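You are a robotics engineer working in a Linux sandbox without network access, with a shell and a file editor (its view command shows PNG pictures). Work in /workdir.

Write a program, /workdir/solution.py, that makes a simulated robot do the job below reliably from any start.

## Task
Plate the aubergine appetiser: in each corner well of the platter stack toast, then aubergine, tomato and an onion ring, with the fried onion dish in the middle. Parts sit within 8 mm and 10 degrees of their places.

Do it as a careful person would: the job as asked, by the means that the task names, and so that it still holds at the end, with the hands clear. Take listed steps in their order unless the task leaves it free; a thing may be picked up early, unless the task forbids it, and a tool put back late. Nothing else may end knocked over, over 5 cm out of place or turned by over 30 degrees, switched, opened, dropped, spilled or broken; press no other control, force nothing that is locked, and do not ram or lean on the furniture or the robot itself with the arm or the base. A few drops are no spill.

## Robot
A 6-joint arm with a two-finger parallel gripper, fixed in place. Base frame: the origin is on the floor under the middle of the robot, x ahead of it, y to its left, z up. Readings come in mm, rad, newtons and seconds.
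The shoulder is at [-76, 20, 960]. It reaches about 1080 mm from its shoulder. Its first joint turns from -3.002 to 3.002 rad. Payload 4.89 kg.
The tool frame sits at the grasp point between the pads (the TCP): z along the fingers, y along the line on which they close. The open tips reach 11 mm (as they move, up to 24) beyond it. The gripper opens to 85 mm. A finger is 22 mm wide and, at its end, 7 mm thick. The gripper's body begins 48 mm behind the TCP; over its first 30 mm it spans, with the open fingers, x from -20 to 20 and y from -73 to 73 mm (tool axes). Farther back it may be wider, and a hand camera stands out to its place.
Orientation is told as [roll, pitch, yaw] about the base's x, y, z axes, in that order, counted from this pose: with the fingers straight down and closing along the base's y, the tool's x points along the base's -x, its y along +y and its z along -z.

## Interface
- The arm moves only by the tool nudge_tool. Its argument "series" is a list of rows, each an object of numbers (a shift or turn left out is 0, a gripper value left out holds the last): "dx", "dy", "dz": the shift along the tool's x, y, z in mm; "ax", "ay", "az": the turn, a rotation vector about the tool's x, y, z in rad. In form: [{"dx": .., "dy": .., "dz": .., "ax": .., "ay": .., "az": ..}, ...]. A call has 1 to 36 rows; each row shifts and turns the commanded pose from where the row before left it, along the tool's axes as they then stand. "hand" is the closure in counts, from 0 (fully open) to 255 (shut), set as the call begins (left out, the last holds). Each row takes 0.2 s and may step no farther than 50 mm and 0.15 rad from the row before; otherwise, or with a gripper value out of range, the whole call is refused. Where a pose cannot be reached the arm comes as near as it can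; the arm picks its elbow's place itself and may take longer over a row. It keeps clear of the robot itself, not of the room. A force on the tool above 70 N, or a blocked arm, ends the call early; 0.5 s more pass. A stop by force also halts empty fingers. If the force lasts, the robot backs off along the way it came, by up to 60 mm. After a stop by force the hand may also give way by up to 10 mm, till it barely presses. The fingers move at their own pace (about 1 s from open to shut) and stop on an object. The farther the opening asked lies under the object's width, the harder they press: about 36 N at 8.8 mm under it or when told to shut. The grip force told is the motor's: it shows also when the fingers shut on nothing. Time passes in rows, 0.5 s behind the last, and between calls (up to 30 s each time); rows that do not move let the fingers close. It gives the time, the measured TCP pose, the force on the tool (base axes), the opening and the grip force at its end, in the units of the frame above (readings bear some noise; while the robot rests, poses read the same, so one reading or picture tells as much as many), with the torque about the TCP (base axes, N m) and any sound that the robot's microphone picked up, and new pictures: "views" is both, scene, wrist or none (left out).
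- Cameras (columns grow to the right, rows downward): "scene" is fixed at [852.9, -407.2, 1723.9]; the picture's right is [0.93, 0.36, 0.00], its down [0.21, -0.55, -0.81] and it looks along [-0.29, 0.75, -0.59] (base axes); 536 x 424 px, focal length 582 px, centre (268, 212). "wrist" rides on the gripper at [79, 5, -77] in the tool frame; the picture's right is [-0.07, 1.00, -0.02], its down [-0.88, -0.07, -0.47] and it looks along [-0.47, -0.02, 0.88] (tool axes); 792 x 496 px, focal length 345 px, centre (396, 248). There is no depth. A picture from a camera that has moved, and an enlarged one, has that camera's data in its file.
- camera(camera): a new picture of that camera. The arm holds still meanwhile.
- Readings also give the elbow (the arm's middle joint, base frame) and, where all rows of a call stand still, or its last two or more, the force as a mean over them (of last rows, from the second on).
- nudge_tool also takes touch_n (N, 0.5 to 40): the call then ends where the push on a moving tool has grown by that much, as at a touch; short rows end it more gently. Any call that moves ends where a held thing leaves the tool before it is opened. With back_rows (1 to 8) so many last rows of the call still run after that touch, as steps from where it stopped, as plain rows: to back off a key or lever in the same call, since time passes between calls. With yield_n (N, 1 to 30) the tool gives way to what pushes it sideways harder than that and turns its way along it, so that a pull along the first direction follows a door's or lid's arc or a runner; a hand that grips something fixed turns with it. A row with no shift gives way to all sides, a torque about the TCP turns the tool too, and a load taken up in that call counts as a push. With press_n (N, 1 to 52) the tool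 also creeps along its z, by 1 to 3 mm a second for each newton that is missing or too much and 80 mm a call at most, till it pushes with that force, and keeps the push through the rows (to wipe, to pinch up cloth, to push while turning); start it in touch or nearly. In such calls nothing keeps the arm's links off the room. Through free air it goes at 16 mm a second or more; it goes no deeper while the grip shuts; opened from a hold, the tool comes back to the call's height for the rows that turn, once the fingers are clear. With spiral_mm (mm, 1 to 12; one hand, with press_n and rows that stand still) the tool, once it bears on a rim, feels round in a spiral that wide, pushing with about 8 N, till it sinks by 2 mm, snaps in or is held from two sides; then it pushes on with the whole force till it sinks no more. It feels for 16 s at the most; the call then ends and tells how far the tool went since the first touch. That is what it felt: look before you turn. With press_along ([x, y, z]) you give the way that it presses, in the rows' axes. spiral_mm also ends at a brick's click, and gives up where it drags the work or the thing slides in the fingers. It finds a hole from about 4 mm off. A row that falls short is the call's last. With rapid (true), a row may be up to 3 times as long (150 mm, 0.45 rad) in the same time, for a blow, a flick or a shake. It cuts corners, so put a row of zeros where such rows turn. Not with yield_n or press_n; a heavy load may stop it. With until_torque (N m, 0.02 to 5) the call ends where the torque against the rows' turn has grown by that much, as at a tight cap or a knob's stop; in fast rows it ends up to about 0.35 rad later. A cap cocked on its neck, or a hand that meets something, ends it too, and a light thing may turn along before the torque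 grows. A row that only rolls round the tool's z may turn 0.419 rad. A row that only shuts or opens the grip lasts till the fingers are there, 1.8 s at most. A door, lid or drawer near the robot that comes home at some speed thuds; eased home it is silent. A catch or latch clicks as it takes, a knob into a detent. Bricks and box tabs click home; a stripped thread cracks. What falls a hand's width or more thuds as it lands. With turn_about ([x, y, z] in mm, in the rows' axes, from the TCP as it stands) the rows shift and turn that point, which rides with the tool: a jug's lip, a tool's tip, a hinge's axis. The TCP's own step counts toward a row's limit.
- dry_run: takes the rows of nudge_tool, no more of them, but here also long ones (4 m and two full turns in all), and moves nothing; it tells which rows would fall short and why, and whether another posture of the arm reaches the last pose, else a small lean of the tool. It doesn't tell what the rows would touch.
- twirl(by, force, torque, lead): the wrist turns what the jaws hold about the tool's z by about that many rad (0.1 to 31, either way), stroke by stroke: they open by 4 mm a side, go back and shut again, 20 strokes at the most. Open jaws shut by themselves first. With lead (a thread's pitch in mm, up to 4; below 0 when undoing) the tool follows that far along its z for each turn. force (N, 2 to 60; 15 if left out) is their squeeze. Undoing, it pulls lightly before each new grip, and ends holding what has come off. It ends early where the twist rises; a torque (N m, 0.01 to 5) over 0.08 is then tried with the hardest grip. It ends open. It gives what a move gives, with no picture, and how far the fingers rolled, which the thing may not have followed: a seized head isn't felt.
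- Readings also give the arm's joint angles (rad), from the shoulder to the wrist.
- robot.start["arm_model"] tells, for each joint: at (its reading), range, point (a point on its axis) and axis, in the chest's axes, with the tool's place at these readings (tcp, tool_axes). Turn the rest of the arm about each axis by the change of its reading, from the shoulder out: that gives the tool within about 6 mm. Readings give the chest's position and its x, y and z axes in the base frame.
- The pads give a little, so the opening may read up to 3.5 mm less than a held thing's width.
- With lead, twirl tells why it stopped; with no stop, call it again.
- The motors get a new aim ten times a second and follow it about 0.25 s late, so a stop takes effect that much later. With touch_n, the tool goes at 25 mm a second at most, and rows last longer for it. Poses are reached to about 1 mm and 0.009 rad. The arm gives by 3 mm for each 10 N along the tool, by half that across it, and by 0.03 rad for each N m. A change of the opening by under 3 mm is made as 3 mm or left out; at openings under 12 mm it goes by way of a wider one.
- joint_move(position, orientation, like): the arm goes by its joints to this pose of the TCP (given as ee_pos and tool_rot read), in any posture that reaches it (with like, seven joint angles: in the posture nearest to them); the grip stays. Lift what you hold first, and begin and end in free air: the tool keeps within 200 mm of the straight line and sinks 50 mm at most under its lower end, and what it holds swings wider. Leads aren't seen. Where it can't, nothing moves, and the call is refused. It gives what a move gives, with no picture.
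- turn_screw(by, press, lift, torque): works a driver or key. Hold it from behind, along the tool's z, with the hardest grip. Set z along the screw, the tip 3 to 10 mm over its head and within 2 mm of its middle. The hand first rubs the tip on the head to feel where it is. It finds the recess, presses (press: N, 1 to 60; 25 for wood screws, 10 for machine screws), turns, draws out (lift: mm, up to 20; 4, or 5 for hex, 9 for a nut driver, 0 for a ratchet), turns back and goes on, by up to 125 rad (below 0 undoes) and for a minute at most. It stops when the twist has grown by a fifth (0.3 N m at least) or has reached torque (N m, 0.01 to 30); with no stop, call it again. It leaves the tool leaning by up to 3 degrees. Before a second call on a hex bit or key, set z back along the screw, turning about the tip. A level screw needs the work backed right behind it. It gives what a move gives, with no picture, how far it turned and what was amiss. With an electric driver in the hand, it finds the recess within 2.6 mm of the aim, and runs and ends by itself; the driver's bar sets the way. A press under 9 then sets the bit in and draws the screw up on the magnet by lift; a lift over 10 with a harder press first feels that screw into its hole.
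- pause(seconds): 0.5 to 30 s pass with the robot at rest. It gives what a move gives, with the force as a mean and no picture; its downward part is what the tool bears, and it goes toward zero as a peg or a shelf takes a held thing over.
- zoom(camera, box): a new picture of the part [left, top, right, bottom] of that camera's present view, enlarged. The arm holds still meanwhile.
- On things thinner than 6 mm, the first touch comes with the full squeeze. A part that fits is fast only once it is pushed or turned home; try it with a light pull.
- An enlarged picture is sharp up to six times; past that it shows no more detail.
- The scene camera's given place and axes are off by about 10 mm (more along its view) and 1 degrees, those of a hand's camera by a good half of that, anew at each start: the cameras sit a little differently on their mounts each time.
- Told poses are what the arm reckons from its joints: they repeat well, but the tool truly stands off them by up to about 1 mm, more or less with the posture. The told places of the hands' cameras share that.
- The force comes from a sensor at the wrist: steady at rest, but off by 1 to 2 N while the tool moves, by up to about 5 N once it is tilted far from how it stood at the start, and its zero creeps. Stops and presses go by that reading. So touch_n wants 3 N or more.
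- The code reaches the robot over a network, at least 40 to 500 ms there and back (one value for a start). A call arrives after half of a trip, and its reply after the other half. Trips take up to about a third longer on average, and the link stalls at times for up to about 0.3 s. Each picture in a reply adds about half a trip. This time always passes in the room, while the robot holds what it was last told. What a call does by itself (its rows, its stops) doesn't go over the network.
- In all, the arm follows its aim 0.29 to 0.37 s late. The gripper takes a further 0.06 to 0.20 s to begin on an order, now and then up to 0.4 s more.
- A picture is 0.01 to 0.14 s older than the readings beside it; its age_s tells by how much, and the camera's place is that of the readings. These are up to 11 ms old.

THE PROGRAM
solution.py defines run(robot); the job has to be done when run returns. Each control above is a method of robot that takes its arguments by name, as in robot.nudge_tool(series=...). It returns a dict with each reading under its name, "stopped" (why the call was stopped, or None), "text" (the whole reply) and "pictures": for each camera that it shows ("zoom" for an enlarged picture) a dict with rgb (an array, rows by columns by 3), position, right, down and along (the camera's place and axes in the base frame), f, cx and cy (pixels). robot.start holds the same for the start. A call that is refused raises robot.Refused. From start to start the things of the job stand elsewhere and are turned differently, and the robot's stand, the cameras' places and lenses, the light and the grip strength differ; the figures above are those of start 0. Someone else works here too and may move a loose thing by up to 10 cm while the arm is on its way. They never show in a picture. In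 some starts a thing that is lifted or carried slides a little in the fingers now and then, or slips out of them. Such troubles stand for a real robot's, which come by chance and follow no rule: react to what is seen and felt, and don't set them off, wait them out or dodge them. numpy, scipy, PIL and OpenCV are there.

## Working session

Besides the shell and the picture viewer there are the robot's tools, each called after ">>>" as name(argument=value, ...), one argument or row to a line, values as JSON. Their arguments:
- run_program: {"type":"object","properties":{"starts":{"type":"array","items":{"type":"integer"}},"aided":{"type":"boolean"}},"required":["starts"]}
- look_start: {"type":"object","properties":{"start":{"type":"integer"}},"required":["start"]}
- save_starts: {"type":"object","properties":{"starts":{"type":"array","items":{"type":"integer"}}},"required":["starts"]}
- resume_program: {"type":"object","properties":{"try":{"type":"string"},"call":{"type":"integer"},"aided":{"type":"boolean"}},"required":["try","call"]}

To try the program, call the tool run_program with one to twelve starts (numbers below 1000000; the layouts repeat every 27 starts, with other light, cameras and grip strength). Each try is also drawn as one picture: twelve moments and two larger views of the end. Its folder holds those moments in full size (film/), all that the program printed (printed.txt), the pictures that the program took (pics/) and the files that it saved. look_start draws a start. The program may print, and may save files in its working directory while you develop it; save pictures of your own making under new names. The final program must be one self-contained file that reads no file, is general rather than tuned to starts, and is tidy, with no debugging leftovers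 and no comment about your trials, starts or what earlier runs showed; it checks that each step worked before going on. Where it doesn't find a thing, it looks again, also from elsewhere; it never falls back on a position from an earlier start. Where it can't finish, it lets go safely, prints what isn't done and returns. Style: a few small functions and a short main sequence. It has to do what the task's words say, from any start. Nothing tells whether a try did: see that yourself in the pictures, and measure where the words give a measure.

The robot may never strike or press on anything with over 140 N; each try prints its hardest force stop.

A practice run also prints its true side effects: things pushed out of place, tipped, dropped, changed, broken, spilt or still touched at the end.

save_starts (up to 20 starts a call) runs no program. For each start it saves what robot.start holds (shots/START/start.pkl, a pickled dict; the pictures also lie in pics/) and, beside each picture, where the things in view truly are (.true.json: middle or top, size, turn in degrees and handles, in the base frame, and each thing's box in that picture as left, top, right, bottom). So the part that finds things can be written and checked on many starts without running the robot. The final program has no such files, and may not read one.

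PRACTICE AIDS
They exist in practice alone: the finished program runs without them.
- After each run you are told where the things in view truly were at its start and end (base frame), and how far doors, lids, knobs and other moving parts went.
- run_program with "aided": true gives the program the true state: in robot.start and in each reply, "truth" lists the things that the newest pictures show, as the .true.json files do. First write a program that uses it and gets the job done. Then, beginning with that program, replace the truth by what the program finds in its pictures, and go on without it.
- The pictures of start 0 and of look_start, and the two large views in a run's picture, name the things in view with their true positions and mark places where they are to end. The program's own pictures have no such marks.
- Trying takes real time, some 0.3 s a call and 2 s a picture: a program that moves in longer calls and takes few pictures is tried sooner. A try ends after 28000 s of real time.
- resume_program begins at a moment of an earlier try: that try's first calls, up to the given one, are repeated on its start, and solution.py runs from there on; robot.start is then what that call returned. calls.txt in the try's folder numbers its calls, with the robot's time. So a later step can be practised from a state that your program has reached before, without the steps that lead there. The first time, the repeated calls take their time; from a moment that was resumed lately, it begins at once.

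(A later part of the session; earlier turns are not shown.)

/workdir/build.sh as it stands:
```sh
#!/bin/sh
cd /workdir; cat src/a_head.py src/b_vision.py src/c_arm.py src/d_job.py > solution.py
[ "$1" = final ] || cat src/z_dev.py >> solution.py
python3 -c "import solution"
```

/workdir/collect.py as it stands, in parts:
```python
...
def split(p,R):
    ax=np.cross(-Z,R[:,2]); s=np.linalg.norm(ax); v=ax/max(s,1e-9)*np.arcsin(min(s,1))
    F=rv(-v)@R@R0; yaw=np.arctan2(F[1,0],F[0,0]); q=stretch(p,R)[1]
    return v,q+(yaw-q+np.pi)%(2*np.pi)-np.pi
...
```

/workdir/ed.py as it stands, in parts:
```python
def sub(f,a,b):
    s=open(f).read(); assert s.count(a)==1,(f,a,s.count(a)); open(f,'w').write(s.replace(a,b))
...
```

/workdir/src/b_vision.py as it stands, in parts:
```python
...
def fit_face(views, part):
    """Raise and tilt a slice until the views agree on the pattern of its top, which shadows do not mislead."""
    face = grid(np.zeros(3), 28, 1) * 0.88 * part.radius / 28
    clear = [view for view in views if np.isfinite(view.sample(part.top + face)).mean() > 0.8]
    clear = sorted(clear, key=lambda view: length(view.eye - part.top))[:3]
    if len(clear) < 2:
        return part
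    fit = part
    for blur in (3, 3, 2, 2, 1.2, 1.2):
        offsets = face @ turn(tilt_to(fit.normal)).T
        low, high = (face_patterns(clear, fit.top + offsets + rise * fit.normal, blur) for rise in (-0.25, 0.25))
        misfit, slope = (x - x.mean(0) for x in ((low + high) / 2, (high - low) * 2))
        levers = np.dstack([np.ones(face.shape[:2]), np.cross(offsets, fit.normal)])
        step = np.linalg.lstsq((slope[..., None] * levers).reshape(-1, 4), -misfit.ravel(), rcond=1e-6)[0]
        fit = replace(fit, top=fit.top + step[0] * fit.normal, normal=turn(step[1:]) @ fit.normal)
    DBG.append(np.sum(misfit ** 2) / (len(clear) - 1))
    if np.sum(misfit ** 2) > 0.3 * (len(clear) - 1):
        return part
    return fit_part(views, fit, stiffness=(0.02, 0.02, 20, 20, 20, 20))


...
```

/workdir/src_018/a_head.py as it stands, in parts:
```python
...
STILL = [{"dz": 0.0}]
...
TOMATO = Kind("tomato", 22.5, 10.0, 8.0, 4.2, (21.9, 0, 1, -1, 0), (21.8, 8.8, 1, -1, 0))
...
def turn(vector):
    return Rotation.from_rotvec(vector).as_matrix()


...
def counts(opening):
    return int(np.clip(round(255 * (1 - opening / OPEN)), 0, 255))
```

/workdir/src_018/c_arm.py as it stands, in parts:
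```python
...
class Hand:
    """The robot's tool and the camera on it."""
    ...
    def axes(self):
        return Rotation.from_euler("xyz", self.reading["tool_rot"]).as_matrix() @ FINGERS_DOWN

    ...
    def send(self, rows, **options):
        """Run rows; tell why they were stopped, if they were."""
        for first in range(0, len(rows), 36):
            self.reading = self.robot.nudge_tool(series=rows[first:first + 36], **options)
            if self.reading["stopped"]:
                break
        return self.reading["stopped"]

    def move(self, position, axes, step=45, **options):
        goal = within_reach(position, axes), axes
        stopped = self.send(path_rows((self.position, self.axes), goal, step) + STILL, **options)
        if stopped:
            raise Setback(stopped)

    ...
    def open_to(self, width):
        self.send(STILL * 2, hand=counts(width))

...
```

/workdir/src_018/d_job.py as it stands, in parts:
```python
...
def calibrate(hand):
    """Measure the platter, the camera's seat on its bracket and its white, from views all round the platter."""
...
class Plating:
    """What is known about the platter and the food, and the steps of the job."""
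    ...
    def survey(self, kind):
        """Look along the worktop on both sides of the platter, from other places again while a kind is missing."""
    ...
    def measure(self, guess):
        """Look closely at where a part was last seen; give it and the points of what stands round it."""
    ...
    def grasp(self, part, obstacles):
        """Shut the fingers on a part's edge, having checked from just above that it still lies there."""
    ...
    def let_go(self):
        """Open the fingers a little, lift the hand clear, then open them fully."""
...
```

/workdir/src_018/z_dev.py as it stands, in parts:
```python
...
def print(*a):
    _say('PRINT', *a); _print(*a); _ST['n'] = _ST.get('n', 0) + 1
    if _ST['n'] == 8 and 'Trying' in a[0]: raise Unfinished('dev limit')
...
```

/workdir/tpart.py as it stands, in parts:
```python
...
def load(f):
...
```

View /workdir/pics/m.png

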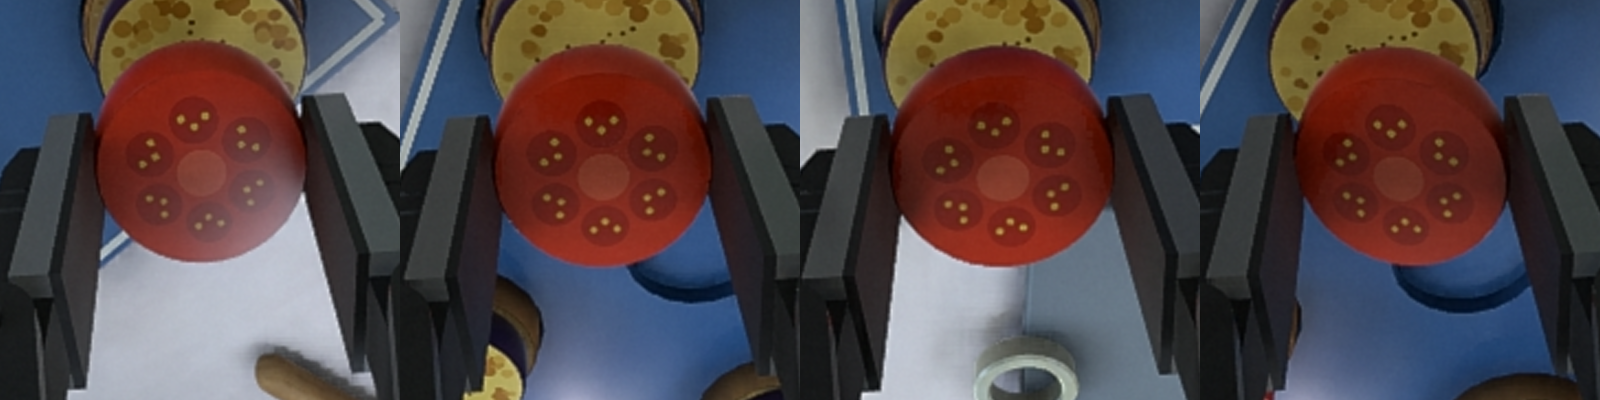

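```bash
cd /workdir && python3 - <<'E'
import glob,numpy as np,re
for d in sorted(glob.glob('runs/015*')):
    for blk in open(d+'/exp.txt').read().split('#')[1:]:
        L=blk.strip().splitlines()
        if not L[0].startswith('tomat'): continue
        v=np.array([[float(x) for x in l.strip('S').split('/')] for l in L[1:]])
        print(d[5:],L[0].split()[-2:], 'S',sum('S' in l for l in L[1:]),'width',np.percentile(v[:,0],[0,50,100]),'F',np.percentile(v[:,1],[0,10,50,90,100]).round(1),'first/last',v[:6,1].mean().round(2),v[-6:,1].mean().round(2))
E
cat > sq.py <<'E'
import pickle,glob,re,sys,numpy as np
for d in sorted(sum((glob.glob(f'runs/{p}*') for p in sys.argv[2:]),[])):
    s,L=pickle.load(open(d+'/log.pkl','rb')); ev=open(d+'/events.txt').read().splitlines()
    out=[]; w=0
    for l in ev:
        m=re.match(r'\[(\d+)\|p\d+\] SQUEEZE (\w+) ([\d.]+)',l)
        if not m or m[2]!=sys.argv[1]: continue
        i=int(m[1])-1; w=float(m[3]); j=i
        while len(L[j-1][1]['series'])==1: j-=1
        H=[k for k in range(j,i+1) if 'hand' in L[k][1] and 85*(1-L[k][1]['hand']/255)<w+1]
        o=''
        for k in H[:1]+H[1:][-1:]:
            ask=85*(1-L[k][1]['hand']/255); r=L[k][2]
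            o+=f"{w-ask:.1f}:{r['grip_force']:.1f}{'!' if r['stopped'] else ''} "
        out.append(o+f">{L[i+1][2]['grip_force']}{'!' if L[i+1][2]['stopped'] else ''}")
    print(d[5:].replace('start',''),w,' | '.join(out[:5]))
E
python3 sq.py tomat 016 017 018
```

```text
015_start1 ['46.5', '1.7'] S 7 width [-3.2 -1.4  2. ] F [0.  0.1 0.7 1.2 1.6] first/last 0.7 0.75
015_start1 ['46.5', '2.5'] S 11 width [-4.  -2.1  4.6] F [0.  0.1 0.9 1.4 1.8] first/last 0.85 1.0
015_start1 ['46.5', '3.3'] S 18 width [-9.9 -2.8  6.4] F [ 0.   0.1  0.8  4.7 15.2] first/last 1.67 2.37
015_start1 ['46.5', '4.2'] S 6 width [-3.6 -3.4 -1.7] F [0.7 1.2 1.6 2.  6. ] first/last 1.45 1.78
015_start23 ['43.4', '1.7'] S 5 width [-3.1 -1.5 -1.2] F [0.  0.2 0.6 1.3 1.8] first/last 0.75 0.82
015_start23 ['43.4', '2.5'] S 3 width [-3.8 -2.2 -1.8] F [0.1 0.6 1.1 2.1 2.6] first/last 1.17 1.43
015_start23 ['43.4', '3.3'] S 7 width [-4.5 -3.1 -2.5] F [0.1 0.4 1.  1.8 2.1] first/last 0.78 0.73
015_start23 ['43.4', '4.2'] S 6 width [-4.5 -3.8  2.5] F [0.9 1.1 1.7 2.3 3.1] first/last 2.05 1.35
015_start3 ['48.6', '1.7'] S 2 width [-1.8 -1.  -0.6] F [0.  0.1 0.4 0.8 1. ] first/last 0.38 0.53
015_start3 ['48.6', '2.5'] S 14 width [-3.4 -2.6 -0.2] F [0.  0.1 1.  1.5 1.6] first/last 1.02 0.68
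015_start3 ['48.6', '3.3'] S 8 width [-4.1 -3.4  1.7] F [0.4 0.6 1.4 2.1 2.4] first/last 1.63 1.37
015_start3 ['48.6', '4.2'] S 15 width [-5.3 -3.7  5.6] F [0.  0.5 1.7 2.5 5. ] first/last 1.63 1.75
015_start6 ['46.4', '1.7'] S 3 width [-3.1 -1.6 -1.2] F [0.  0.1 0.5 1.3 1.9] first/last 0.78 0.45
015_start6 ['46.4', '2.5'] S 10 width [-3.8 -1.9  0. ] F [0.  0.4 0.8 1.2 1.6] first/last 0.55 0.85
015_start6 ['46.4', '3.3'] S 6 width [-5.  -3.1 -1.9] F [0.  0.2 0.9 1.6 2. ] first/last 0.95 0.65
015_start6 ['46.4', '4.2'] S 5 width [-5.4  -3.65 -2.7 ] F [0.3 0.8 1.2 1.8 4.2] first/last 1.65 1.42
016_1 46.5 4.2:1.2 >1.0 | 4.2:1.5 >1.2 | 4.2:1.0 >0.8 | 4.2:1.3 >1.3
016_3 48.6 4.3:3.4 >2.3 | 4.3:3.2 >2.5 | 4.3:2.8 >2.3 | 4.3:1.2! 4.3:1.1 >1.2
016_4 42.0 4.3:2.7 >1.7 | 4.3:1.3 >1.1 | 4.3:2.0 >1.9 | 4.3:1.7 >0.6
016_5 43.7 4.0:1.3 >1.7 | 4.0:1.8 >1.7 | 4.0:1.4 >1.4 | 4.0:1.6! 4.0:0.8 >1.6
016_6 46.4 4.1:1.2 >1.1 | 4.1:1.5 >1.0 | 4.1:1.5 >1.4 | 4.1:1.1 >1.0
016_7 45.0 4.3:2.1 >1.4 | 4.3:1.7 >1.1 | 4.3:2.4 >1.6 | 4.3:1.7 >1.2 | 4.3:1.4 >1.6
017_10 42.8 4.1:1.6! 4.1:1.1 >1.2
017_11 43.4 4.1:1.4 >1.3 | 4.1:1.1 >1.7 | 4.1:2.0 >1.8 | 4.1:2.3 >1.2
017_12 42.2 4.2:1.2 >1.5
017_13 46.5 4.2:1.5 >1.5 | 4.2:1.2 >1.6 | 4.2:1.5 >0.7 | 4.2:2.0 >0.8
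017_14 46.3 4.3:1.6! 4.3:0.8 >1.0 | 4.3:2.0 >1.0 | 4.3:13.0! 4.6:1.3 >0.5 | 4.3:2.0! 4.3:1.8 >1.6
017_15 42.6 4.3:1.9 >2.0 | 4.3:2.2 >1.2 | 4.3:1.6 >1.0 | 4.3:1.9 >1.3
017_16 47.5 4.2:1.8 >1.0 | 4.2:2.4 >1.0 | 4.2:1.4 >1.0 | 4.2:1.5 >1.1
017_17 42.7 4.0:0.4! 4.7:1.2 >0.9 | 4.0:1.6 >1.2 | 4.0:2.5 >2.6 | 4.0:1.7 >1.1
017_18 43.9 4.2:1.9 >1.9
017_19 47.0 4.3:1.8 >4.5 | 4.3:1.9 >1.3 | 4.3:1.8 >1.3 | 4.3:1.7 >2.1
017_8 41.9 4.2:1.4 >1.7 | 4.2:2.2 >1.8 | 4.2:2.0 >2.1 | 4.2:1.4 >1.1
017_9 42.6 4.3:2.0 >2.4 | 4.3:2.4 >2.0 | 4.3:2.2 >1.6 | 4.3:1.8 >1.6
018_10 42.8 4.1:2.0 >1.8 | 4.1:3.3 >2.4 | 4.1:1.8 >1.6 | 4.1:2.6 >1.8
018_12 42.2 4.2:1.5 >1.7 | 4.2:1.6 >1.3 | 4.2:1.6 >1.1 | 4.2:1.5 >0.0! | 4.2:1.5 >1.0
018_18 43.8 4.1:1.7 >1.6 | 4.1:1.1! >1.2 | 4.1:1.7 >1.4 | 4.1:0.9! >0.7 | 4.1:2.6 >1.7
018_2 44.8 4.1:1.5 >1.2 | 4.1:1.3 >0.8 | 4.1:0.8 >0.5 | 4.1:1.6 >1.3
018_20 42.3 4.3:1.6! >0.7 | 4.3:3.5 >2.6 | 4.3:4.1 >2.9 | 4.3:3.5 >2.5
018_21 44.2 4.2:1.0 >1.1 | 4.2:1.7 >0.9 | 4.2:1.4 >1.3! | 4.2:1.3 >0.8 | 4.2:1.8 >1.3
018_22 43.0 4.3:0.1! 4.7:1.8 >0.8 | 4.3:1.7 >1.2 | 4.3:1.9 >1.5 | 4.3:0.6 5.3:0.6 >0.1 | 4.3:0.2 9.0:0.1 >0.0
018_24 48.1 4.1:12.3 4.4:2.6 >1.8 | 4.1:1.8 >0.9 | 4.1:0.7! >1.1 | 4.1:1.6 >1.0
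018_25 48.1 4.1:1.3 >1.2 | 4.1:2.8! >0.7 | 4.1:1.4 >1.2 | 4.1:3.6! >1.3
018_26 41.5 4.2:3.0 >3.0 | 4.2:0.0! 4.5:0.6 >1.2 | 4.2:1.4 >0.9 | 4.2:0.4 4.5:1.5 >0.5 | 4.2:1.6 >1.1
018_8 42.1 4.1:1.6 >1.7 | 4.1:5.5! >1.5 | 4.1:6.8! >1.4 | 4.1:7.2! >1.2
018_9 42.6 4.3:18.0 >0.5 | 4.3:2.1 >1.8 | 4.3:2.0 >1.3 | 4.3:0.3! >0.8
```

```bash
cd /workdir && python3 - <<'E'
import pickle,glob,re,numpy as np,collections
D=collections.defaultdict(list)
for d in sorted(glob.glob('runs/01[678]*')):
    s,L=pickle.load(open(d+'/log.pkl','rb')); ev=open(d+'/events.txt').read().splitlines()
    dt=lambda k:L[k][2]['clock']-L[k-1][2]['clock']
    base=np.median([dt(k)-.2*len(L[k][1]['series']) for k in range(2,len(L)) if set(L[k][1])=={'series'} and len(L[k][1]['series'])<6])
    for l in ev:
        m=re.match(r'\[(\d+)\|p\d+\] SQUEEZE (\w+) ([\d.]+)',l)
        if not m: continue
        i=int(m[1])-1; w=float(m[3]); j=i
        while len(L[j-1][1]['series'])==1: j-=1
        H=[k for k in range(j,i+1) if 'hand' in L[k][1]]
        Cl=[k for k in H if 85*(1-L[k][1]['hand']/255)<w+1]
        for k in H:
            r=L[k][2]; ask=85*(1-L[k][1]['hand']/255)
            key=(m[2],'close',min(len(Cl)-1-Cl.index(k),3)) if k in Cl else (m[2],'open',0)
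            D[key].append((dt(k)-base,bool(r['stopped']),r['grip_force'],r['grip_width']-ask))
for k in sorted(D):
    a=np.array(D[k],float)
    if len(a)<10: continue
    print(k,len(a),'stops',int(a[:,1].sum()),'dur',np.percentile(a[a[:,1]==0,0],[5,50,90,100]).round(1),'dur!',np.percentile(a[a[:,1]==1,0],[0,50,100]).round(1) if a[:,1].any() else '', 'Fmax',a[:,2].max(),'w-ask',np.percentile(a[:,3],[0,50,100]).round(1))
E
```

```text
('auber', 'close', 0) 123 stops 6 dur [0.3 0.6 0.8 1.6] dur! [1.3 1.4 1.6] Fmax 20.4 w-ask [-0.1  1.8  6.8]
('fried', 'close', 0) 23 stops 0 dur [0.4 0.7 1.3 1.3] dur!  Fmax 20.6 w-ask [3.3 4.2 4.9]
('onion', 'close', 0) 97 stops 0 dur [0.3 0.4 0.5 0.8] dur!  Fmax 1.8 w-ask [-0.3  0.2  0.8]
('onion', 'close', 1) 95 stops 0 dur [0.3 0.4 0.5 0.8] dur!  Fmax 1.3 w-ask [-0.4  0.3  0.8]
('onion', 'close', 2) 89 stops 0 dur [0.3 0.4 0.6 0.9] dur!  Fmax 0.9 w-ask [-0.4  0.   0.5]
('onion', 'close', 3) 292 stops 0 dur [0.3 0.4 0.6 0.8] dur!  Fmax 1.3 w-ask [-0.7  0.   0.8]
('onion', 'open', 0) 476 stops 0 dur [0.3 0.4 0.8 1. ] dur!  Fmax 0.3 w-ask [-0.6  0.1  0.9]
('toast', 'close', 0) 126 stops 9 dur [0.3 0.6 1.  1.6] dur! [0.4 1.1 1.4] Fmax 30.7 w-ask [-0.6  1.7  2.8]
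('tomat', 'close', 0) 131 stops 12 dur [0.3 0.6 0.7 1.3] dur! [1.  1.1 1.8] Fmax 18.0 w-ask [-3.6  0.5  2.3]
('tomat', 'close', 1) 21 stops 7 dur [0.2 0.4 0.7 0.7] dur! [0.9 1.1 1.3] Fmax 19.2 w-ask [-4.8  0.2  1. ]
('tomat', 'close', 2) 11 stops 1 dur [0.2 0.6 0.6 0.8] dur! [1.1 1.1 1.1] Fmax 13.0 w-ask [-6.   0.3  1. ]
('tomat', 'close', 3) 44 stops 4 dur [0.3 0.5 0.6 0.7] dur! [1.1 1.3 1.5] Fmax 1.2 w-ask [-0.6  0.1  0.8]
('tomat', 'open', 0) 71 stops 0 dur [0.3 0.5 0.6 0.9] dur!  Fmax 0.2 w-ask [-0.5 -0.1  0.7]
```

```bash
cd /workdir && python3 - <<'E'
exec(open('ed.py').read())
sub(B,"    DBG.append(np.sum(misfit ** 2) / (len(clear) - 1))\n","")
E
cat > src/x_exp2.py <<'E'

def run(robot):
    job = Plating(Hand(robot)); hand = job.hand
    job.platter = calibrate(hand); job.survey(TOMATO)
    rng = np.random.default_rng(1); out = open('exp.txt', 'w', buffering=1)
    hand.squeeze = lambda p: True
    for n, guess in enumerate([p for p in job.stock if p.kind is TOMATO][:4]):
        for _ in range(3):
            try:
                part, obstacles = job.measure(guess); job.grasp(part, obstacles); break
            except Setback: job.let_go()
        w = 2 * part.radius; position, axes = hand.position, hand.axes
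        for rep in range(14):
            for name, steps in dict(A=(-4.2,), B=(0.7, -3), C=(2.4, -1.3), D=(4, -0.5, -4.2), E=(3, -0.7), F=(2, -2), G=(3, -4.2)).items():
                R = turn(part.normal * rng.uniform(-0.25, 0.25))
                hand.move(part.top + R @ (position - part.top) + axes[:, 1] * rng.uniform(-0.6, 0.6), R @ axes, hand=counts(w + 10))
                for k, s in enumerate(steps):
                    t = hand.reading['clock']; hand.send(STILL, hand=counts(w + s)); r = hand.reading
                    print(n, name + str(k), s, round(r['clock'] - t, 1), round(r['grip_width'] - w, 1), r['grip_force'], int(bool(r['stopped'])), file=out)
                hand.send(STILL, hand=counts(w + 10))
        hand.open_to(w + 10); job.let_go()
    out.close()
_m = Hand.move
def _mv(s, *a, **k):
    with suppress(Setback): _m(s, *a, **k)
Hand.move = _mv
E
cat src/a_head.py src/b_vision.py src/c_arm.py src/d_job.py src/x_exp2.py > solution.py && python3 -c "import solution"
```

```text
(no output)
```

>>> run_program(
  starts=[26,8,25],
)

```text
start 26: the program ran to its end; ended at 2264 s after 1629 calls; force stops 0; side effects: starter tomato1 broken; starter tomato3 broken; picture: runs/019_start26/film.png
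truly, at the start (base frame, mm): square platter middle [430.0, 516.0, 857.0], turned -45.0 degrees; toast round middle [201.0, 883.0, 865.0], turned -46.0 degrees; toast round middle [217.0, 801.0, 865.0], turned 97.0 degrees; toast round middle [273.0, 732.0, 865.0], turned -160.0 degrees; toast round middle [347.0, 648.0, 865.0], turned -99.0 degrees; aubergine slice middle [137.0, 812.0, 864.0], turned -23.0 degrees; aubergine slice middle [155.0, 744.0, 864.0], turned 163.0 degrees; aubergine slice middle [203.0, 679.0, 864.0], turned -171.0 degrees; aubergine slice middle [298.0, 611.0, 864.0], turned -106.0 degrees; tomato slice middle [604.0, 455.0, 863.0], turned -124.0 degrees; tomato slice middle [628.0, 379.0, 863.0], turned -32.0 degrees; tomato slice middle [708.0, 337.0, 863.0], turned 72.0 degrees; tomato slice middle [758.0, 238.0, 863.0], turned 29.0 degrees; onion ring middle [558.0, 422.0, 863.0], turned -76.0 degrees; onion ring middle [529.0, 354.0, 863.0], turned -108.0 degrees; onion ring middle [766.0, 300.0, 863.0], turned 27.0 degrees
truly, at the end (base frame, mm): square platter middle [430.0, 516.0, 857.0], turned -45.0 degrees; toast round middle [201.0, 883.0, 865.0], turned -46.0 degrees; toast round middle [217.0, 801.0, 865.0], turned 97.0 degrees; toast round middle [273.0, 732.0, 865.0], turned -160.0 degrees; toast round middle [347.0, 648.0, 865.0], turned -99.0 degrees; aubergine slice middle [137.0, 812.0, 864.0], turned -23.0 degrees; aubergine slice middle [155.0, 744.0, 864.0], turned 163.0 degrees; aubergine slice middle [203.0, 679.0, 864.0], turned -171.0 degrees; aubergine slice middle [298.0, 611.0, 864.0], turned -106.0 degrees; tomato slice middle [604.0, 456.0, 863.0], turned -120.0 degrees; tomato slice middle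 [630.0, 379.0, 863.0], turned -29.0 degrees; tomato slice middle [710.0, 337.0, 863.0], turned 76.0 degrees; tomato slice middle [759.0, 237.0, 863.0], turned 33.0 degrees; onion ring middle [559.0, 422.0, 863.0], turned -76.0 degrees; onion ring middle [529.0, 354.0, 863.0], turned -108.0 degrees; onion ring middle [767.0, 300.0, 863.0], turned 27.0 degrees

start 8: the program ran to its end; ended at 2487 s after 1631 calls; force stops 0; side effects: none; picture: runs/019_start8/film.png
truly, at the start (base frame, mm): square platter middle [447.0, 605.0, 863.0], turned -53.0 degrees; toast round middle [719.0, 412.0, 871.0], turned 13.0 degrees; toast round middle [282.0, 924.0, 871.0], turned -168.0 degrees; toast round middle [313.0, 841.0, 871.0], turned -3.0 degrees; toast round middle [314.0, 736.0, 871.0], turned 61.0 degrees; aubergine slice middle [655.0, 458.0, 870.0], turned -151.0 degrees; aubergine slice middle [595.0, 514.0, 870.0], turned 112.0 degrees; aubergine slice middle [387.0, 807.0, 870.0], turned -93.0 degrees; tomato slice middle [760.0, 346.0, 869.0], turned -87.0 degrees; tomato slice middle [216.0, 964.0, 869.0], turned -62.0 degrees; tomato slice middle [235.0, 870.0, 869.0], turned -128.0 degrees; tomato slice middle [270.0, 800.0, 869.0], turned -141.0 degrees; onion ring middle [521.0, 424.0, 861.0], turned -61.0 degrees; onion ring middle [572.0, 328.0, 861.0], turned 116.0 degrees; onion ring middle [646.0, 386.0, 869.0], turned 177.0 degrees; onion ring middle [608.0, 280.0, 861.0], turned 169.0 degrees
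truly, at the end (base frame, mm): square platter middle [447.0, 605.0, 863.0], turned -53.0 degrees; toast round middle [719.0, 412.0, 871.0], turned 13.0 degrees; toast round middle [282.0, 924.0, 871.0], turned -168.0 degrees; toast round middle [313.0, 841.0, 871.0], turned -3.0 degrees; toast round middle [314.0, 736.0, 871.0], turned 61.0 degrees; aubergine slice middle [136.0, 888.0, 867.0], turned -15.0 degrees; aubergine slice middle [387.0, 807.0, 870.0], turned -94.0 degrees; tomato slice middle [761.0, 347.0, 869.0], turned -88.0 degrees; tomato slice middle [219.0, 968.0, 869.0], turned -62.0 degrees; tomato slice middle [228.0, 869.0, 869.0], turned -128.0 degrees; tomato slice middle [269.0, 799.0, 869.0], turned -140.0 degrees; onion ring middle [572.0, 328.0, 861.0], turned 116.0 degrees; onion ring middle [646.0, 386.0, 869.0], turned 177.0 degrees; onion ring middle [608.0, 280.0, 861.0], turned 169.0 degrees; fried onion dish middle [663.0, 239.0, 871.0], turned 51.0 degrees; grey cutting mat middle [659.0, 407.0, 861.0], turned -52.0 degrees

start 25: the program ran to its end; ended at 2650 s after 1640 calls; force stops 0; side effects: none; picture: runs/019_start25/film.png
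truly, at the start (base frame, mm): square platter middle [557.0, 607.0, 873.0], turned -53.0 degrees; toast round middle [237.0, 901.0, 880.0], turned -7.0 degrees; toast round middle [348.0, 754.0, 880.0], turned 87.0 degrees; toast round middle [323.0, 821.0, 880.0], turned -171.0 degrees; toast round middle [405.0, 888.0, 880.0], turned 157.0 degrees; aubergine slice middle [324.0, 954.0, 879.0], turned -159.0 degrees; aubergine slice middle [850.0, 337.0, 879.0], turned -42.0 degrees; aubergine slice middle [715.0, 341.0, 879.0], turned -72.0 degrees; aubergine slice middle [402.0, 711.0, 879.0], turned -171.0 degrees; tomato slice middle [666.0, 458.0, 878.0], turned -114.0 degrees; tomato slice middle [724.0, 412.0, 878.0], turned 110.0 degrees; tomato slice middle [459.0, 765.0, 878.0], turned 126.0 degrees; tomato slice middle [407.0, 816.0, 878.0], turned -40.0 degrees; onion ring middle [594.0, 392.0, 878.0], turned 32.0 degrees; onion ring middle [747.0, 194.0, 870.0], turned -31.0 degrees; onion ring middle [646.0, 336.0, 878.0], turned 119.0 degrees
truly, at the end (base frame, mm): square platter middle [557.0, 607.0, 873.0], turned -53.0 degrees; toast round middle [237.0, 901.0, 880.0], turned -7.0 degrees; toast round middle [348.0, 754.0, 880.0], turned 87.0 degrees; toast round middle [323.0, 821.0, 880.0], turned -170.0 degrees; toast round middle [406.0, 888.0, 880.0], turned 158.0 degrees; aubergine slice middle [324.0, 954.0, 879.0], turned -159.0 degrees; aubergine slice middle [850.0, 337.0, 879.0], turned -42.0 degrees; aubergine slice middle [403.0, 711.0, 879.0], turned -171.0 degrees; tomato slice middle [651.0, 394.0, 878.0], turned -116.0 degrees; tomato slice middle [459.0, 765.0, 878.0], turned 129.0 degrees; tomato slice middle [406.0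, 819.0, 878.0], turned -44.0 degrees; onion ring middle [594.0, 392.0, 878.0], turned 32.0 degrees; onion ring middle [747.0, 194.0, 870.0], turned -31.0 degrees; onion ring middle [866.0, 295.0, 878.0], turned 41.0 degrees; fried onion dish middle [821.0, 264.0, 890.0], turned -73.0 degrees; green cutting mat middle [370.0, 836.0, 869.0], turned -54.0 degrees
```

```bash
cd /workdir; ./build.sh; python3 - <<'E'
import glob,numpy as np,collections
for d in sorted(glob.glob('runs/019*')):
    D=collections.defaultdict(list)
    for l in open(d+'/exp.txt'):
        n,name,s,t,w,f,st=l.split(); D[name,s].append((float(t),float(w)-float(s),float(f),int(st),int(n)))
    print(d)
    for k in sorted(D):
        if float(k[1])>0: continue
        a=np.array(D[k]); med=np.median(a[:,0]); ev=(a[:,3]>0)|(a[:,2]>6)|(a[:,0]>med+.55)
        print(' ',k,len(a),'events',[int(ev[a[:,4]==n].sum()) for n in range(4)],'S',int(a[:,3].sum()),'F',np.percentile(a[:,2],[10,50,90,100]).round(1),'w-ask',np.percentile(a[:,1],[0,50,100]).round(1), 'Fmed',[float(np.median(a[a[:,4]==n,2]).round(1)) for n in range(4)])
E
```

```text
runs/019_start25
  ('A0', '-4.2') 56 events [6, 6, 8, 10] S 28 F [ 0.4  1.4  5.7 20.4] w-ask [-3.4  0.6  3.7] Fmed [1.4, 1.8, 1.4, 0.6]
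  ('B1', '-3') 56 events [1, 2, 2, 0] S 4 F [ 0.2  0.8  1.5 20.6] w-ask [-3.5  0.1  8.5] Fmed [1.2, 0.8, 1.0, 0.6]
  ('C1', '-1.3') 56 events [0, 0, 0, 0] S 0 F [0.  0.1 0.6 1.3] w-ask [-0.3  0.3  0.5] Fmed [0.2, 0.1, 0.1, 0.0]
  ('D1', '-0.5') 56 events [0, 0, 0, 0] S 0 F [0.  0.1 0.4 0.8] w-ask [-0.3 -0.2  0.5] Fmed [0.1, 0.1, 0.1, 0.0]
  ('D2', '-4.2') 56 events [1, 4, 4, 6] S 15 F [0.9 1.5 2.2 5.5] w-ask [-1.4  0.1  7.1] Fmed [2.0, 1.6, 1.4, 1.0]
  ('E1', '-0.7') 56 events [0, 0, 0, 0] S 0 F [0.  0.1 0.6 1. ] w-ask [-0.1  0.2  0.7] Fmed [0.1, 0.1, 0.0, 0.1]
  ('F1', '-2') 56 events [0, 0, 0, 0] S 0 F [0.1 0.6 1.2 2.3] w-ask [-1.6  0.   0.8] Fmed [0.6, 0.8, 0.7, 0.2]
  ('G1', '-4.2') 56 events [6, 4, 5, 6] S 11 F [ 0.7  1.5 12.2 22.8] w-ask [-6.2  0.1  2.6] Fmed [1.8, 1.4, 1.5, 1.2]
runs/019_start26
  ('A0', '-4.2') 56 events [1, 5, 0, 2] S 6 F [ 0.6  1.6  2.8 19.9] w-ask [-3.1 -0.3  0.9] Fmed [2.0, 1.0, 1.5, 1.6]
  ('B1', '-3') 56 events [2, 1, 2, 2] S 7 F [0.1 0.7 1.3 2.4] w-ask [-1.5  0.1  0.9] Fmed [1.0, 0.2, 0.3, 1.0]
  ('C1', '-1.3') 56 events [0, 0, 0, 0] S 0 F [0.  0.1 0.6 1. ] w-ask [-0.4  0.4  0.8] Fmed [0.2, 0.0, 0.1, 0.1]
  ('D1', '-0.5') 56 events [0, 0, 0, 0] S 0 F [0.  0.1 0.6 1. ] w-ask [-0.4  0.   0.4] Fmed [0.1, 0.1, 0.0, 0.1]
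  ('D2', '-4.2') 56 events [1, 4, 1, 3] S 9 F [0.4 1.3 2.9 6.2] w-ask [-1.5 -0.3  3.3] Fmed [2.2, 1.0, 1.1, 1.4]
  ('E1', '-0.7') 56 events [0, 0, 0, 0] S 0 F [0.  0.1 0.3 1.1] w-ask [-0.2  0.2  0.6] Fmed [0.1, 0.0, 0.0, 0.1]
  ('F1', '-2') 56 events [5, 0, 1, 2] S 7 F [ 0.   0.1  0.8 20.2] w-ask [-3.3  0.3  0.7] Fmed [0.2, 0.1, 0.1, 0.2]
  ('G1', '-4.2') 56 events [1, 2, 1, 1] S 2 F [ 0.6  1.4  3.1 20.2] w-ask [-3.1  0.1  9.7] Fmed [2.0, 1.1, 1.2, 1.6]
runs/019_start8
  ('A0', '-4.2') 56 events [4, 3, 3, 5] S 15 F [0.4 1.2 2.1 7.7] w-ask [-1.7  0.3  9.5] Fmed [1.0, 1.0, 1.6, 1.0]
  ('B1', '-3') 56 events [0, 0, 1, 1] S 2 F [0.  0.6 1.3 1.8] w-ask [0.  0.3 1.1] Fmed [0.6, 0.2, 1.0, 0.7]
  ('C1', '-1.3') 56 events [0, 0, 0, 0] S 0 F [0.  0.1 0.7 1.2] w-ask [-0.3  0.3  0.6] Fmed [0.0, 0.1, 0.3, 0.1]
  ('D1', '-0.5') 56 events [0, 0, 0, 0] S 0 F [0.  0.1 0.4 0.7] w-ask [-0.5 -0.2  0.5] Fmed [0.0, 0.1, 0.2, 0.0]
  ('D2', '-4.2') 56 events [8, 4, 1, 4] S 17 F [0.1 1.1 2.2 3. ] w-ask [-1.3  0.3  2.3] Fmed [0.6, 0.8, 1.9, 1.0]
  ('E1', '-0.7') 56 events [0, 0, 0, 0] S 0 F [0.  0.1 0.3 1.3] w-ask [-0.3  0.   0.7] Fmed [0.1, 0.1, 0.1, 0.0]
  ('F1', '-2') 56 events [0, 0, 0, 1] S 1 F [0.  0.1 1.  1.2] w-ask [-0.3  0.1  1. ] Fmed [0.1, 0.1, 0.4, 0.0]
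  ('G1', '-4.2') 56 events [10, 2, 4, 5] S 19 F [0.2 1.2 1.7 2.5] w-ask [-1.3  0.3  6.2] Fmed [0.8, 0.9, 1.6, 1.4]
```

```bash
cd /workdir && ls && cat build.sh && cat src/a_head.py && cat src/c_arm.py
```

```text
build.sh
collect.py
ed.py
ev.sh
explib.py
expsum.py
mont.py
off.py
pics
runs
shots
solution.py
sq.py
src
src_008
src_017
src_018
start0
summ.py
t1.py
t10.py
t11.py
t12.py
t13.py
t14.py
t15.py
t16.py
t17.py
t2.py
t3.py
t4.py
t5.py
t6.py
t7.py
t8.py
t9.py
tcal.py
tcol.py
tpart.py
tprof.py
#!/bin/sh
cd /workdir; cat src/a_head.py src/b_vision.py src/c_arm.py src/d_job.py > solution.py
[ "$1" = final ] || cat src/z_dev.py >> solution.py
python3 -c "import solution"
"""Plate the aubergine appetiser.

The platter's white line calibrates the hand camera and gives the wells and the scale of the food.
Each part is measured from three sides, taken by its edge and set down level, layer by layer.
Lengths are in mm and angles in rad, in the base frame unless said otherwise.
"""
from contextlib import suppress
from dataclasses import dataclass, replace
from functools import cached_property
from itertools import product

import cv2
import numpy as np
from scipy import ndimage
from scipy.optimize import least_squares
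from scipy.spatial.transform import Rotation

X, Y, Z = np.eye(3)
FINGERS_DOWN = np.diag([-1.0, 1.0, -1.0])
CAMERA = np.array([79.0, 5.0, -77.0])   # in the tool frame
CAMERA_BOX = (20, -45, -150), (105, 55, -55)   # room for the camera and its bracket
OPEN = 85.0
STILL = [{"dz": 0.0}]
FINGER_HULL = np.array([(side * x, y, z) for side in (1, -1)    # from the middle of a pad's tip
                        for x, y, z in ((13, -1, 2), (13, 9, 2), (13, -2, -45), (15, 28, -40), (21, 45, -70), (21, -8, -70))])
CRUISE = 100.0                          # height of the TCP over the platter on the way
PIVOT = np.array([60.0, 0.0, 960.0])    # the first joint's axis at shoulder height
HAND_LENGTH, WRIST_LINK, WRIST_ASIDE, MAX_STRETCH = 242.0, 100.0, 134.0, 810.0
WORKTOP = 870.0                         # usual kitchen height; it only aims the first look

# The platter at scale 1: half its side, half its white line, corner well offset, well depth, height.
EDGE, LINE, WELL, WELL_DEPTH, PLATTER_HEIGHT = 98.0, 94.0, 60.0, 6.0, 14.0


@dataclass(frozen=True)
class Kind:
    """A sort of part at scale 1.

    Its outline is told for the side away from the camera and the side toward it, each as radius, depth
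    under the top, and the mix of red, green and blue that falls off there on the way outward.
    """
    name: str
    radius: float
    height: float
    bite: float    # how far the fingertips reach down its side
    pinch: float   # how far under its width the fingers shut at first
    far: tuple
    near: tuple


TOAST = Kind("toast", 27.0, 14.0, 9.5, 3.0, (26.3, 0, 1, 0, -1), (25.7, 0, -0.4, 1.2, 0))
AUBERGINE = Kind("aubergine", 25.0, 12.0, 9.5, 3.0, (23.75, 0, 1, 0, -1), (23.75, 0, 1, 0, -1))
TOMATO = Kind("tomato", 22.5, 10.0, 8.0, 4.2, (21.9, 0, 1, -1, 0), (21.8, 8.8, 1, -1, 0))
RING = Kind("onion ring", 18.0, 9.0, 7.0, 0.0, (17.8, 0.7, 0, 1, 0), (12.45, 0.7, 0, -1, 0))
DISH = Kind("fried onion dish", 24.5, 32.0, 14.0, 4.0, (24.6, 0, 1, -1.2, 0.2), (22.4, 0, -1, 2, -1))
LAYERS = (TOAST, AUBERGINE, TOMATO, RING)


@dataclass(eq=False)
class Part:
    """A round part, told by the middle of its top face and that face's normal."""
    kind: Kind
    scale: float
    top: np.ndarray
    normal: np.ndarray
    support: float = 0.0   # share of its outline that the pictures confirm

    @property
    def radius(self):
        return self.kind.radius * self.scale

    @property
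    def height(self):
        return self.kind.height * self.scale

    def outward(self, count):
        """Unit vectors all round, in the plane of the top face."""
        return circle(count) @ turn(tilt_to(self.normal)).T


class Setback(Exception):
    """A step did not work; it may be tried again."""


class Unfinished(Exception):
    """The job cannot go on."""


# ---------------------------------------------------------------- geometry

def turn(vector):
    return Rotation.from_rotvec(vector).as_matrix()


def length(v):
    return np.linalg.norm(v, axis=-1)


def apart(a, b):
    """Distance seen from above."""
    return length((a - b)[..., :2])


def tilt_to(normal):
    """The rotation vector that takes the vertical to this direction."""
    axis = np.cross(Z, normal)
    return axis * np.arctan2(length(axis), normal[2]) / max(length(axis), 1e-9)


def circle(count):
    angles = np.arange(count) * 2 * np.pi / count
    return np.outer(np.cos(angles), X) + np.outer(np.sin(angles), Y)


def grid(centre, span, step):
    ticks = np.arange(-span, span + step / 2, step)
    return centre + ticks[None, :, None] * X + ticks[:, None, None] * Y


def tip_reach(opening):
    """How far the fingertips stand beyond the TCP; they swing forward as they close."""
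    return 0.945 * np.sqrt(57.15 ** 2 - (opening / 2 - 4.9) ** 2) - 29.7


def fingertips(position, axes, opening):
    """Points on the ends of both fingers."""
    sides = opening / 2 * np.array([1, -1, 1, -1]) + [0, 0, 7, -7]
    return position + np.array(list(product((-11, 0, 11), sides, [tip_reach(opening)]))) @ axes.T


def counts(opening):
    return int(np.clip(round(255 * (1 - opening / OPEN)), 0, 255))


# ---------------------------------------------------------------- the arm

def attitude(yaw, lean=0.0):
    """Tool axes for a turn about the vertical and a lean about the closing line that raises the camera."""
    return turn(Z * yaw) @ FINGERS_DOWN @ turn(Y * lean)


def posture(position, axes):
    """For a tool pose: the stretch from shoulder to wrist, the first joint, and the tool's yaw against it."""
    wrist = position - HAND_LENGTH * axes[:, 2] - PIVOT
    out = np.sqrt(max(wrist[:2] @ wrist[:2] - WRIST_ASIDE ** 2, 1.0))
    swing = np.arctan2(wrist[1], wrist[0]) - np.arctan2(WRIST_ASIDE, out)
    link = np.cross(turn(-Z * swing) @ axes[:, 2], Y)
    upright = turn(-Z * swing) @ turn(-tilt_to(-axes[:, 2])) @ axes @ FINGERS_DOWN
    stretch = length([out, 0, wrist[2]] - WRIST_LINK * link / length(link))
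    return stretch, swing, np.arctan2(upright[1, 0], upright[0, 0])


def within_reach(position, axes):
    """The position, drawn toward the robot as far as the arm's length demands."""
    while posture(position, axes)[0] > MAX_STRETCH:
        position = position - 0.002 * (position - PIVOT) * [1, 1, 0]
    return position


def bearing(point):
    return np.arctan2(*(point - PIVOT)[1::-1])


def path_rows(start, goal, step):
    """Rows that ease the tool from one pose to another, turning it the way that the last joint allows."""
    ends = [np.r_[p, tilt_to(-axes[:, 2]), sum(posture(p, axes)[1:])] for p, axes in (start, goal)]
    change = ends[1] - ends[0]
    count = int(np.ceil(max(length(change[:3]) / step, length(change[3:]) / 0.12, 0.1)))
    shares = np.cumsum([0.5] + [1] * (count - 1) + [0.5]) / count
    rows, (position, axes) = [], start
    for state in ends[0] + shares[:, None] * change:
        new_axes = turn(state[3:6]) @ attitude(state[6])
        row = np.r_[(state[:3] - position) @ axes, Rotation.from_matrix(axes.T @ new_axes).as_rotvec()]
        rows.append(dict(zip(("dx", "dy", "dz", "ax", "ay", "az"), row.tolist())))
        position, axes = state[:3], new_axes
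    return rows


class Hand:
    """The robot's tool and the camera on it."""

    def __init__(self, robot):
        self.robot, self.reading = robot, robot.start
        self.mount, self.white = np.zeros(6), 180.0

    @property
    def position(self):
        return np.array(self.reading["ee_pos"])

    @property
    def axes(self):
        return Rotation.from_euler("xyz", self.reading["tool_rot"]).as_matrix() @ FINGERS_DOWN

    @property
    def opening(self):
        return self.reading["grip_width"]

    @property
    def holding(self):
        return self.reading["grip_force"] > 0.6

    def send(self, rows, **options):
        """Run rows; tell why they were stopped, if they were."""
        for first in range(0, len(rows), 36):
            self.reading = self.robot.nudge_tool(series=rows[first:first + 36], **options)
            if self.reading["stopped"]:
                break
        return self.reading["stopped"]

    def move(self, position, axes, step=45, **options):
        goal = within_reach(position, axes), axes
        stopped = self.send(path_rows((self.position, self.axes), goal, step) + STILL, **options)
        if stopped:
            raise Setback(stopped)

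    def feel_to(self, position, axes):
        """Go slowly to a pose, or up to a touch that is felt twice; tell how far short of it the tool is."""
        for _ in range(2):
            stopped = self.send(path_rows((self.position, self.axes), (position, axes), 2.0), touch_n=3)
            short = length(position - self.position)
            if not stopped or short < 1.5:
                break
        return short

    def rise_to(self, z):
        if self.position[2] < z - 3:
            self.move(np.r_[self.position[:2], z], self.axes, step=20)

    def open_to(self, width):
        self.send(STILL * 2, hand=counts(width))

    def squeeze(self, part):
        """Shut on a part, one count farther each time until it is felt; tell whether it is held.

        The jaws make no small steps, so they back off in between. A ring would crack under a deeper grip.
        """
        first = counts(2 * part.radius - part.kind.pinch)
        for closure in range(first, first + 15):
            self.send(STILL, hand=closure)
            self.send(STILL)
            if self.holding:
                return True
            self.send(STILL, hand=counts(2 * part.radius + 4))
        return False

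    def to_tool(self, part):
        return replace(part, top=(part.top - self.position) @ self.axes * [1, 0, 1], normal=part.normal @ self.axes)

    def to_base(self, held):
        return replace(held, top=self.position + self.axes @ held.top, normal=self.axes @ held.normal)

    def look(self, position, axes, step=45):
        """Go to a pose and take a picture, with the fingers masked."""
        self.move(position, axes, step, views="wrist")
        view = View(self.reading["pictures"]["wrist"], self.mount, self.white)
        finger = FINGER_HULL + [0, self.opening / 2, tip_reach(self.opening)]
        view.hidden = [self.position + (finger * [1, side, 1]) @ self.axes.T for side in (1, -1)]
        return view

    def look_from(self, eye, target):
        """Look at a point with the camera on the far side of the hand, where it reaches farthest."""
        outward = (target - eye) @ turn(Z * bearing(eye))[:, 0]
        lean = np.clip(0.34 + np.arctan2(outward, (eye - target)[2]), 0.3, 0.85)
        for lean in np.linspace(lean, 0.85, 8):
            axes = attitude(bearing(eye) - 2.85, lean)
            if posture(eye - axes @ CAMERA, axes)[0] < MAX_STRETCH - 10:
                break
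        return self.look(eye - axes @ CAMERA, axes)

    def look_around(self, target, height):
        """Three views of a point, from the corners of a triangle."""
        corners = np.array([[-0.42, -0.28, 1], [-0.02, 0, 1], [-0.42, 0.28, 1]])
        eyes = target + height * corners @ turn(Z * bearing(target)).T
        if apart(eyes[2], self.position) < apart(eyes[0], self.position):
            eyes = eyes[::-1]
        return [self.look_from(eye, target) for eye in eyes]


# ---------------------------------------------------------------- choosing poses

def crowding(position, axes, width, opening, obstacles):
    """How badly the hand, shutting from an opening onto a width, would crowd these points."""
    local = (obstacles - position) @ axes
    x, y, z = local.T
    behind = tip_reach(width) - z
    beside = np.abs(x) - np.interp(behind, [25, 40, 90, 100], [11, 20, 20, 42])
    outside = np.abs(y) - opening / 2 - np.interp(behind, [12, 70], [7, 40])
    inside = np.where(behind < 55, width / 2 - np.abs(y), -np.inf)
    across = np.maximum(outside, inside)
    gap = np.where(np.minimum(beside, across) > 0, np.hypot(beside, across), np.maximum(beside, across))
    fingers = np.interp(gap + 12 * np.maximum(-behind, 0), [-1, 2, 12], [1, 0.15, 0])
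    camera = np.interp(length(local - np.clip(local, *CAMERA_BOX)), [0, 15], [1, 0])
    return np.sum(fingers + camera)


def awkwardness(position, axes):
    """A cost for poses at the limits of the arm, or with the camera low among the things at the back."""
    stretch, swing, twist = posture(position, axes)
    outward, _, up = axes @ CAMERA @ turn(Z * swing)
    impossible = stretch > MAX_STRETCH - 3 or abs(twist) > 2.92
    return 0.3 * max(stretch - MAX_STRETCH + 20, 0) + max(outward, 0) * max(105 - up, 0) / 600 + 1e4 * impossible


def plan_grasp(part, obstacles, worktop):
    """The position, axes and opening in which the hand takes a part with the most room to spare."""
    width, plans = 2 * part.radius, []
    for yaw, lean in product(np.radians(np.arange(0, 360, 7.5)), np.arange(0, 0.91, 0.1)):
        axes = turn(tilt_to(part.normal)) @ attitude(yaw, lean)
        corner = np.array([-11.0, 0, tip_reach(width - 3)])   # the pads' lowest corner
        inset = min(11.0, 2.0 / max(np.sin(lean), 0.01))
        lowest = part.top - part.normal * (part.kind.bite * part.scale - inset * np.sin(lean))
        position = lowest - axes @ (corner + inset * X)
        cost = awkwardness(position, axes) + 25 * lean ** 2 + 4 * lean + 0.3 * abs(posture(position, axes)[2] + 1.4)
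        if cost > 1e3 or (axes @ CAMERA)[2] < 55:
            continue
        tips = fingertips(position, axes, width)
        for gap, lift in product((5.0, 3.0), (0, 2, 4)):
            raised = position + lift * part.normal
            sunk = max(worktop + 1 - lift - tips[:, 2].min(), 0)
            extra = crowding(raised, axes, width, width + 2 * gap, obstacles) + 3 * (5 - gap) + 3 * lift ** 2 + 30 * sunk
            plans.append((cost + extra, raised, axes, width + 2 * gap))
    if not plans:
        raise Setback(f"the {part.kind.name} is out of reach")
    return min(plans, key=lambda plan: plan[0])[1:]


def level_pose(held, axes, top):
    """The pose nearest to these axes that holds a part, given in the tool frame, level with its top at a point."""
    axes = turn(-tilt_to(axes @ held.normal)) @ axes
    return top - axes @ held.top, axes


def plan_set_down(held, axes, top, obstacles):
    """Tool axes for setting a held part down with room to spare and little turning."""
    twist = posture(top, axes)[2]

    def cost(pose):
        width = 2 * held.radius
        return awkwardness(*pose) + crowding(*pose, width, width + 10, obstacles) + abs(posture(*pose)[2] - 0.9 * twist)

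    return min((level_pose(held, turn(Z * yaw) @ axes, top) for yaw in np.arange(0, 6.2, 0.2)), key=cost)[1]
```

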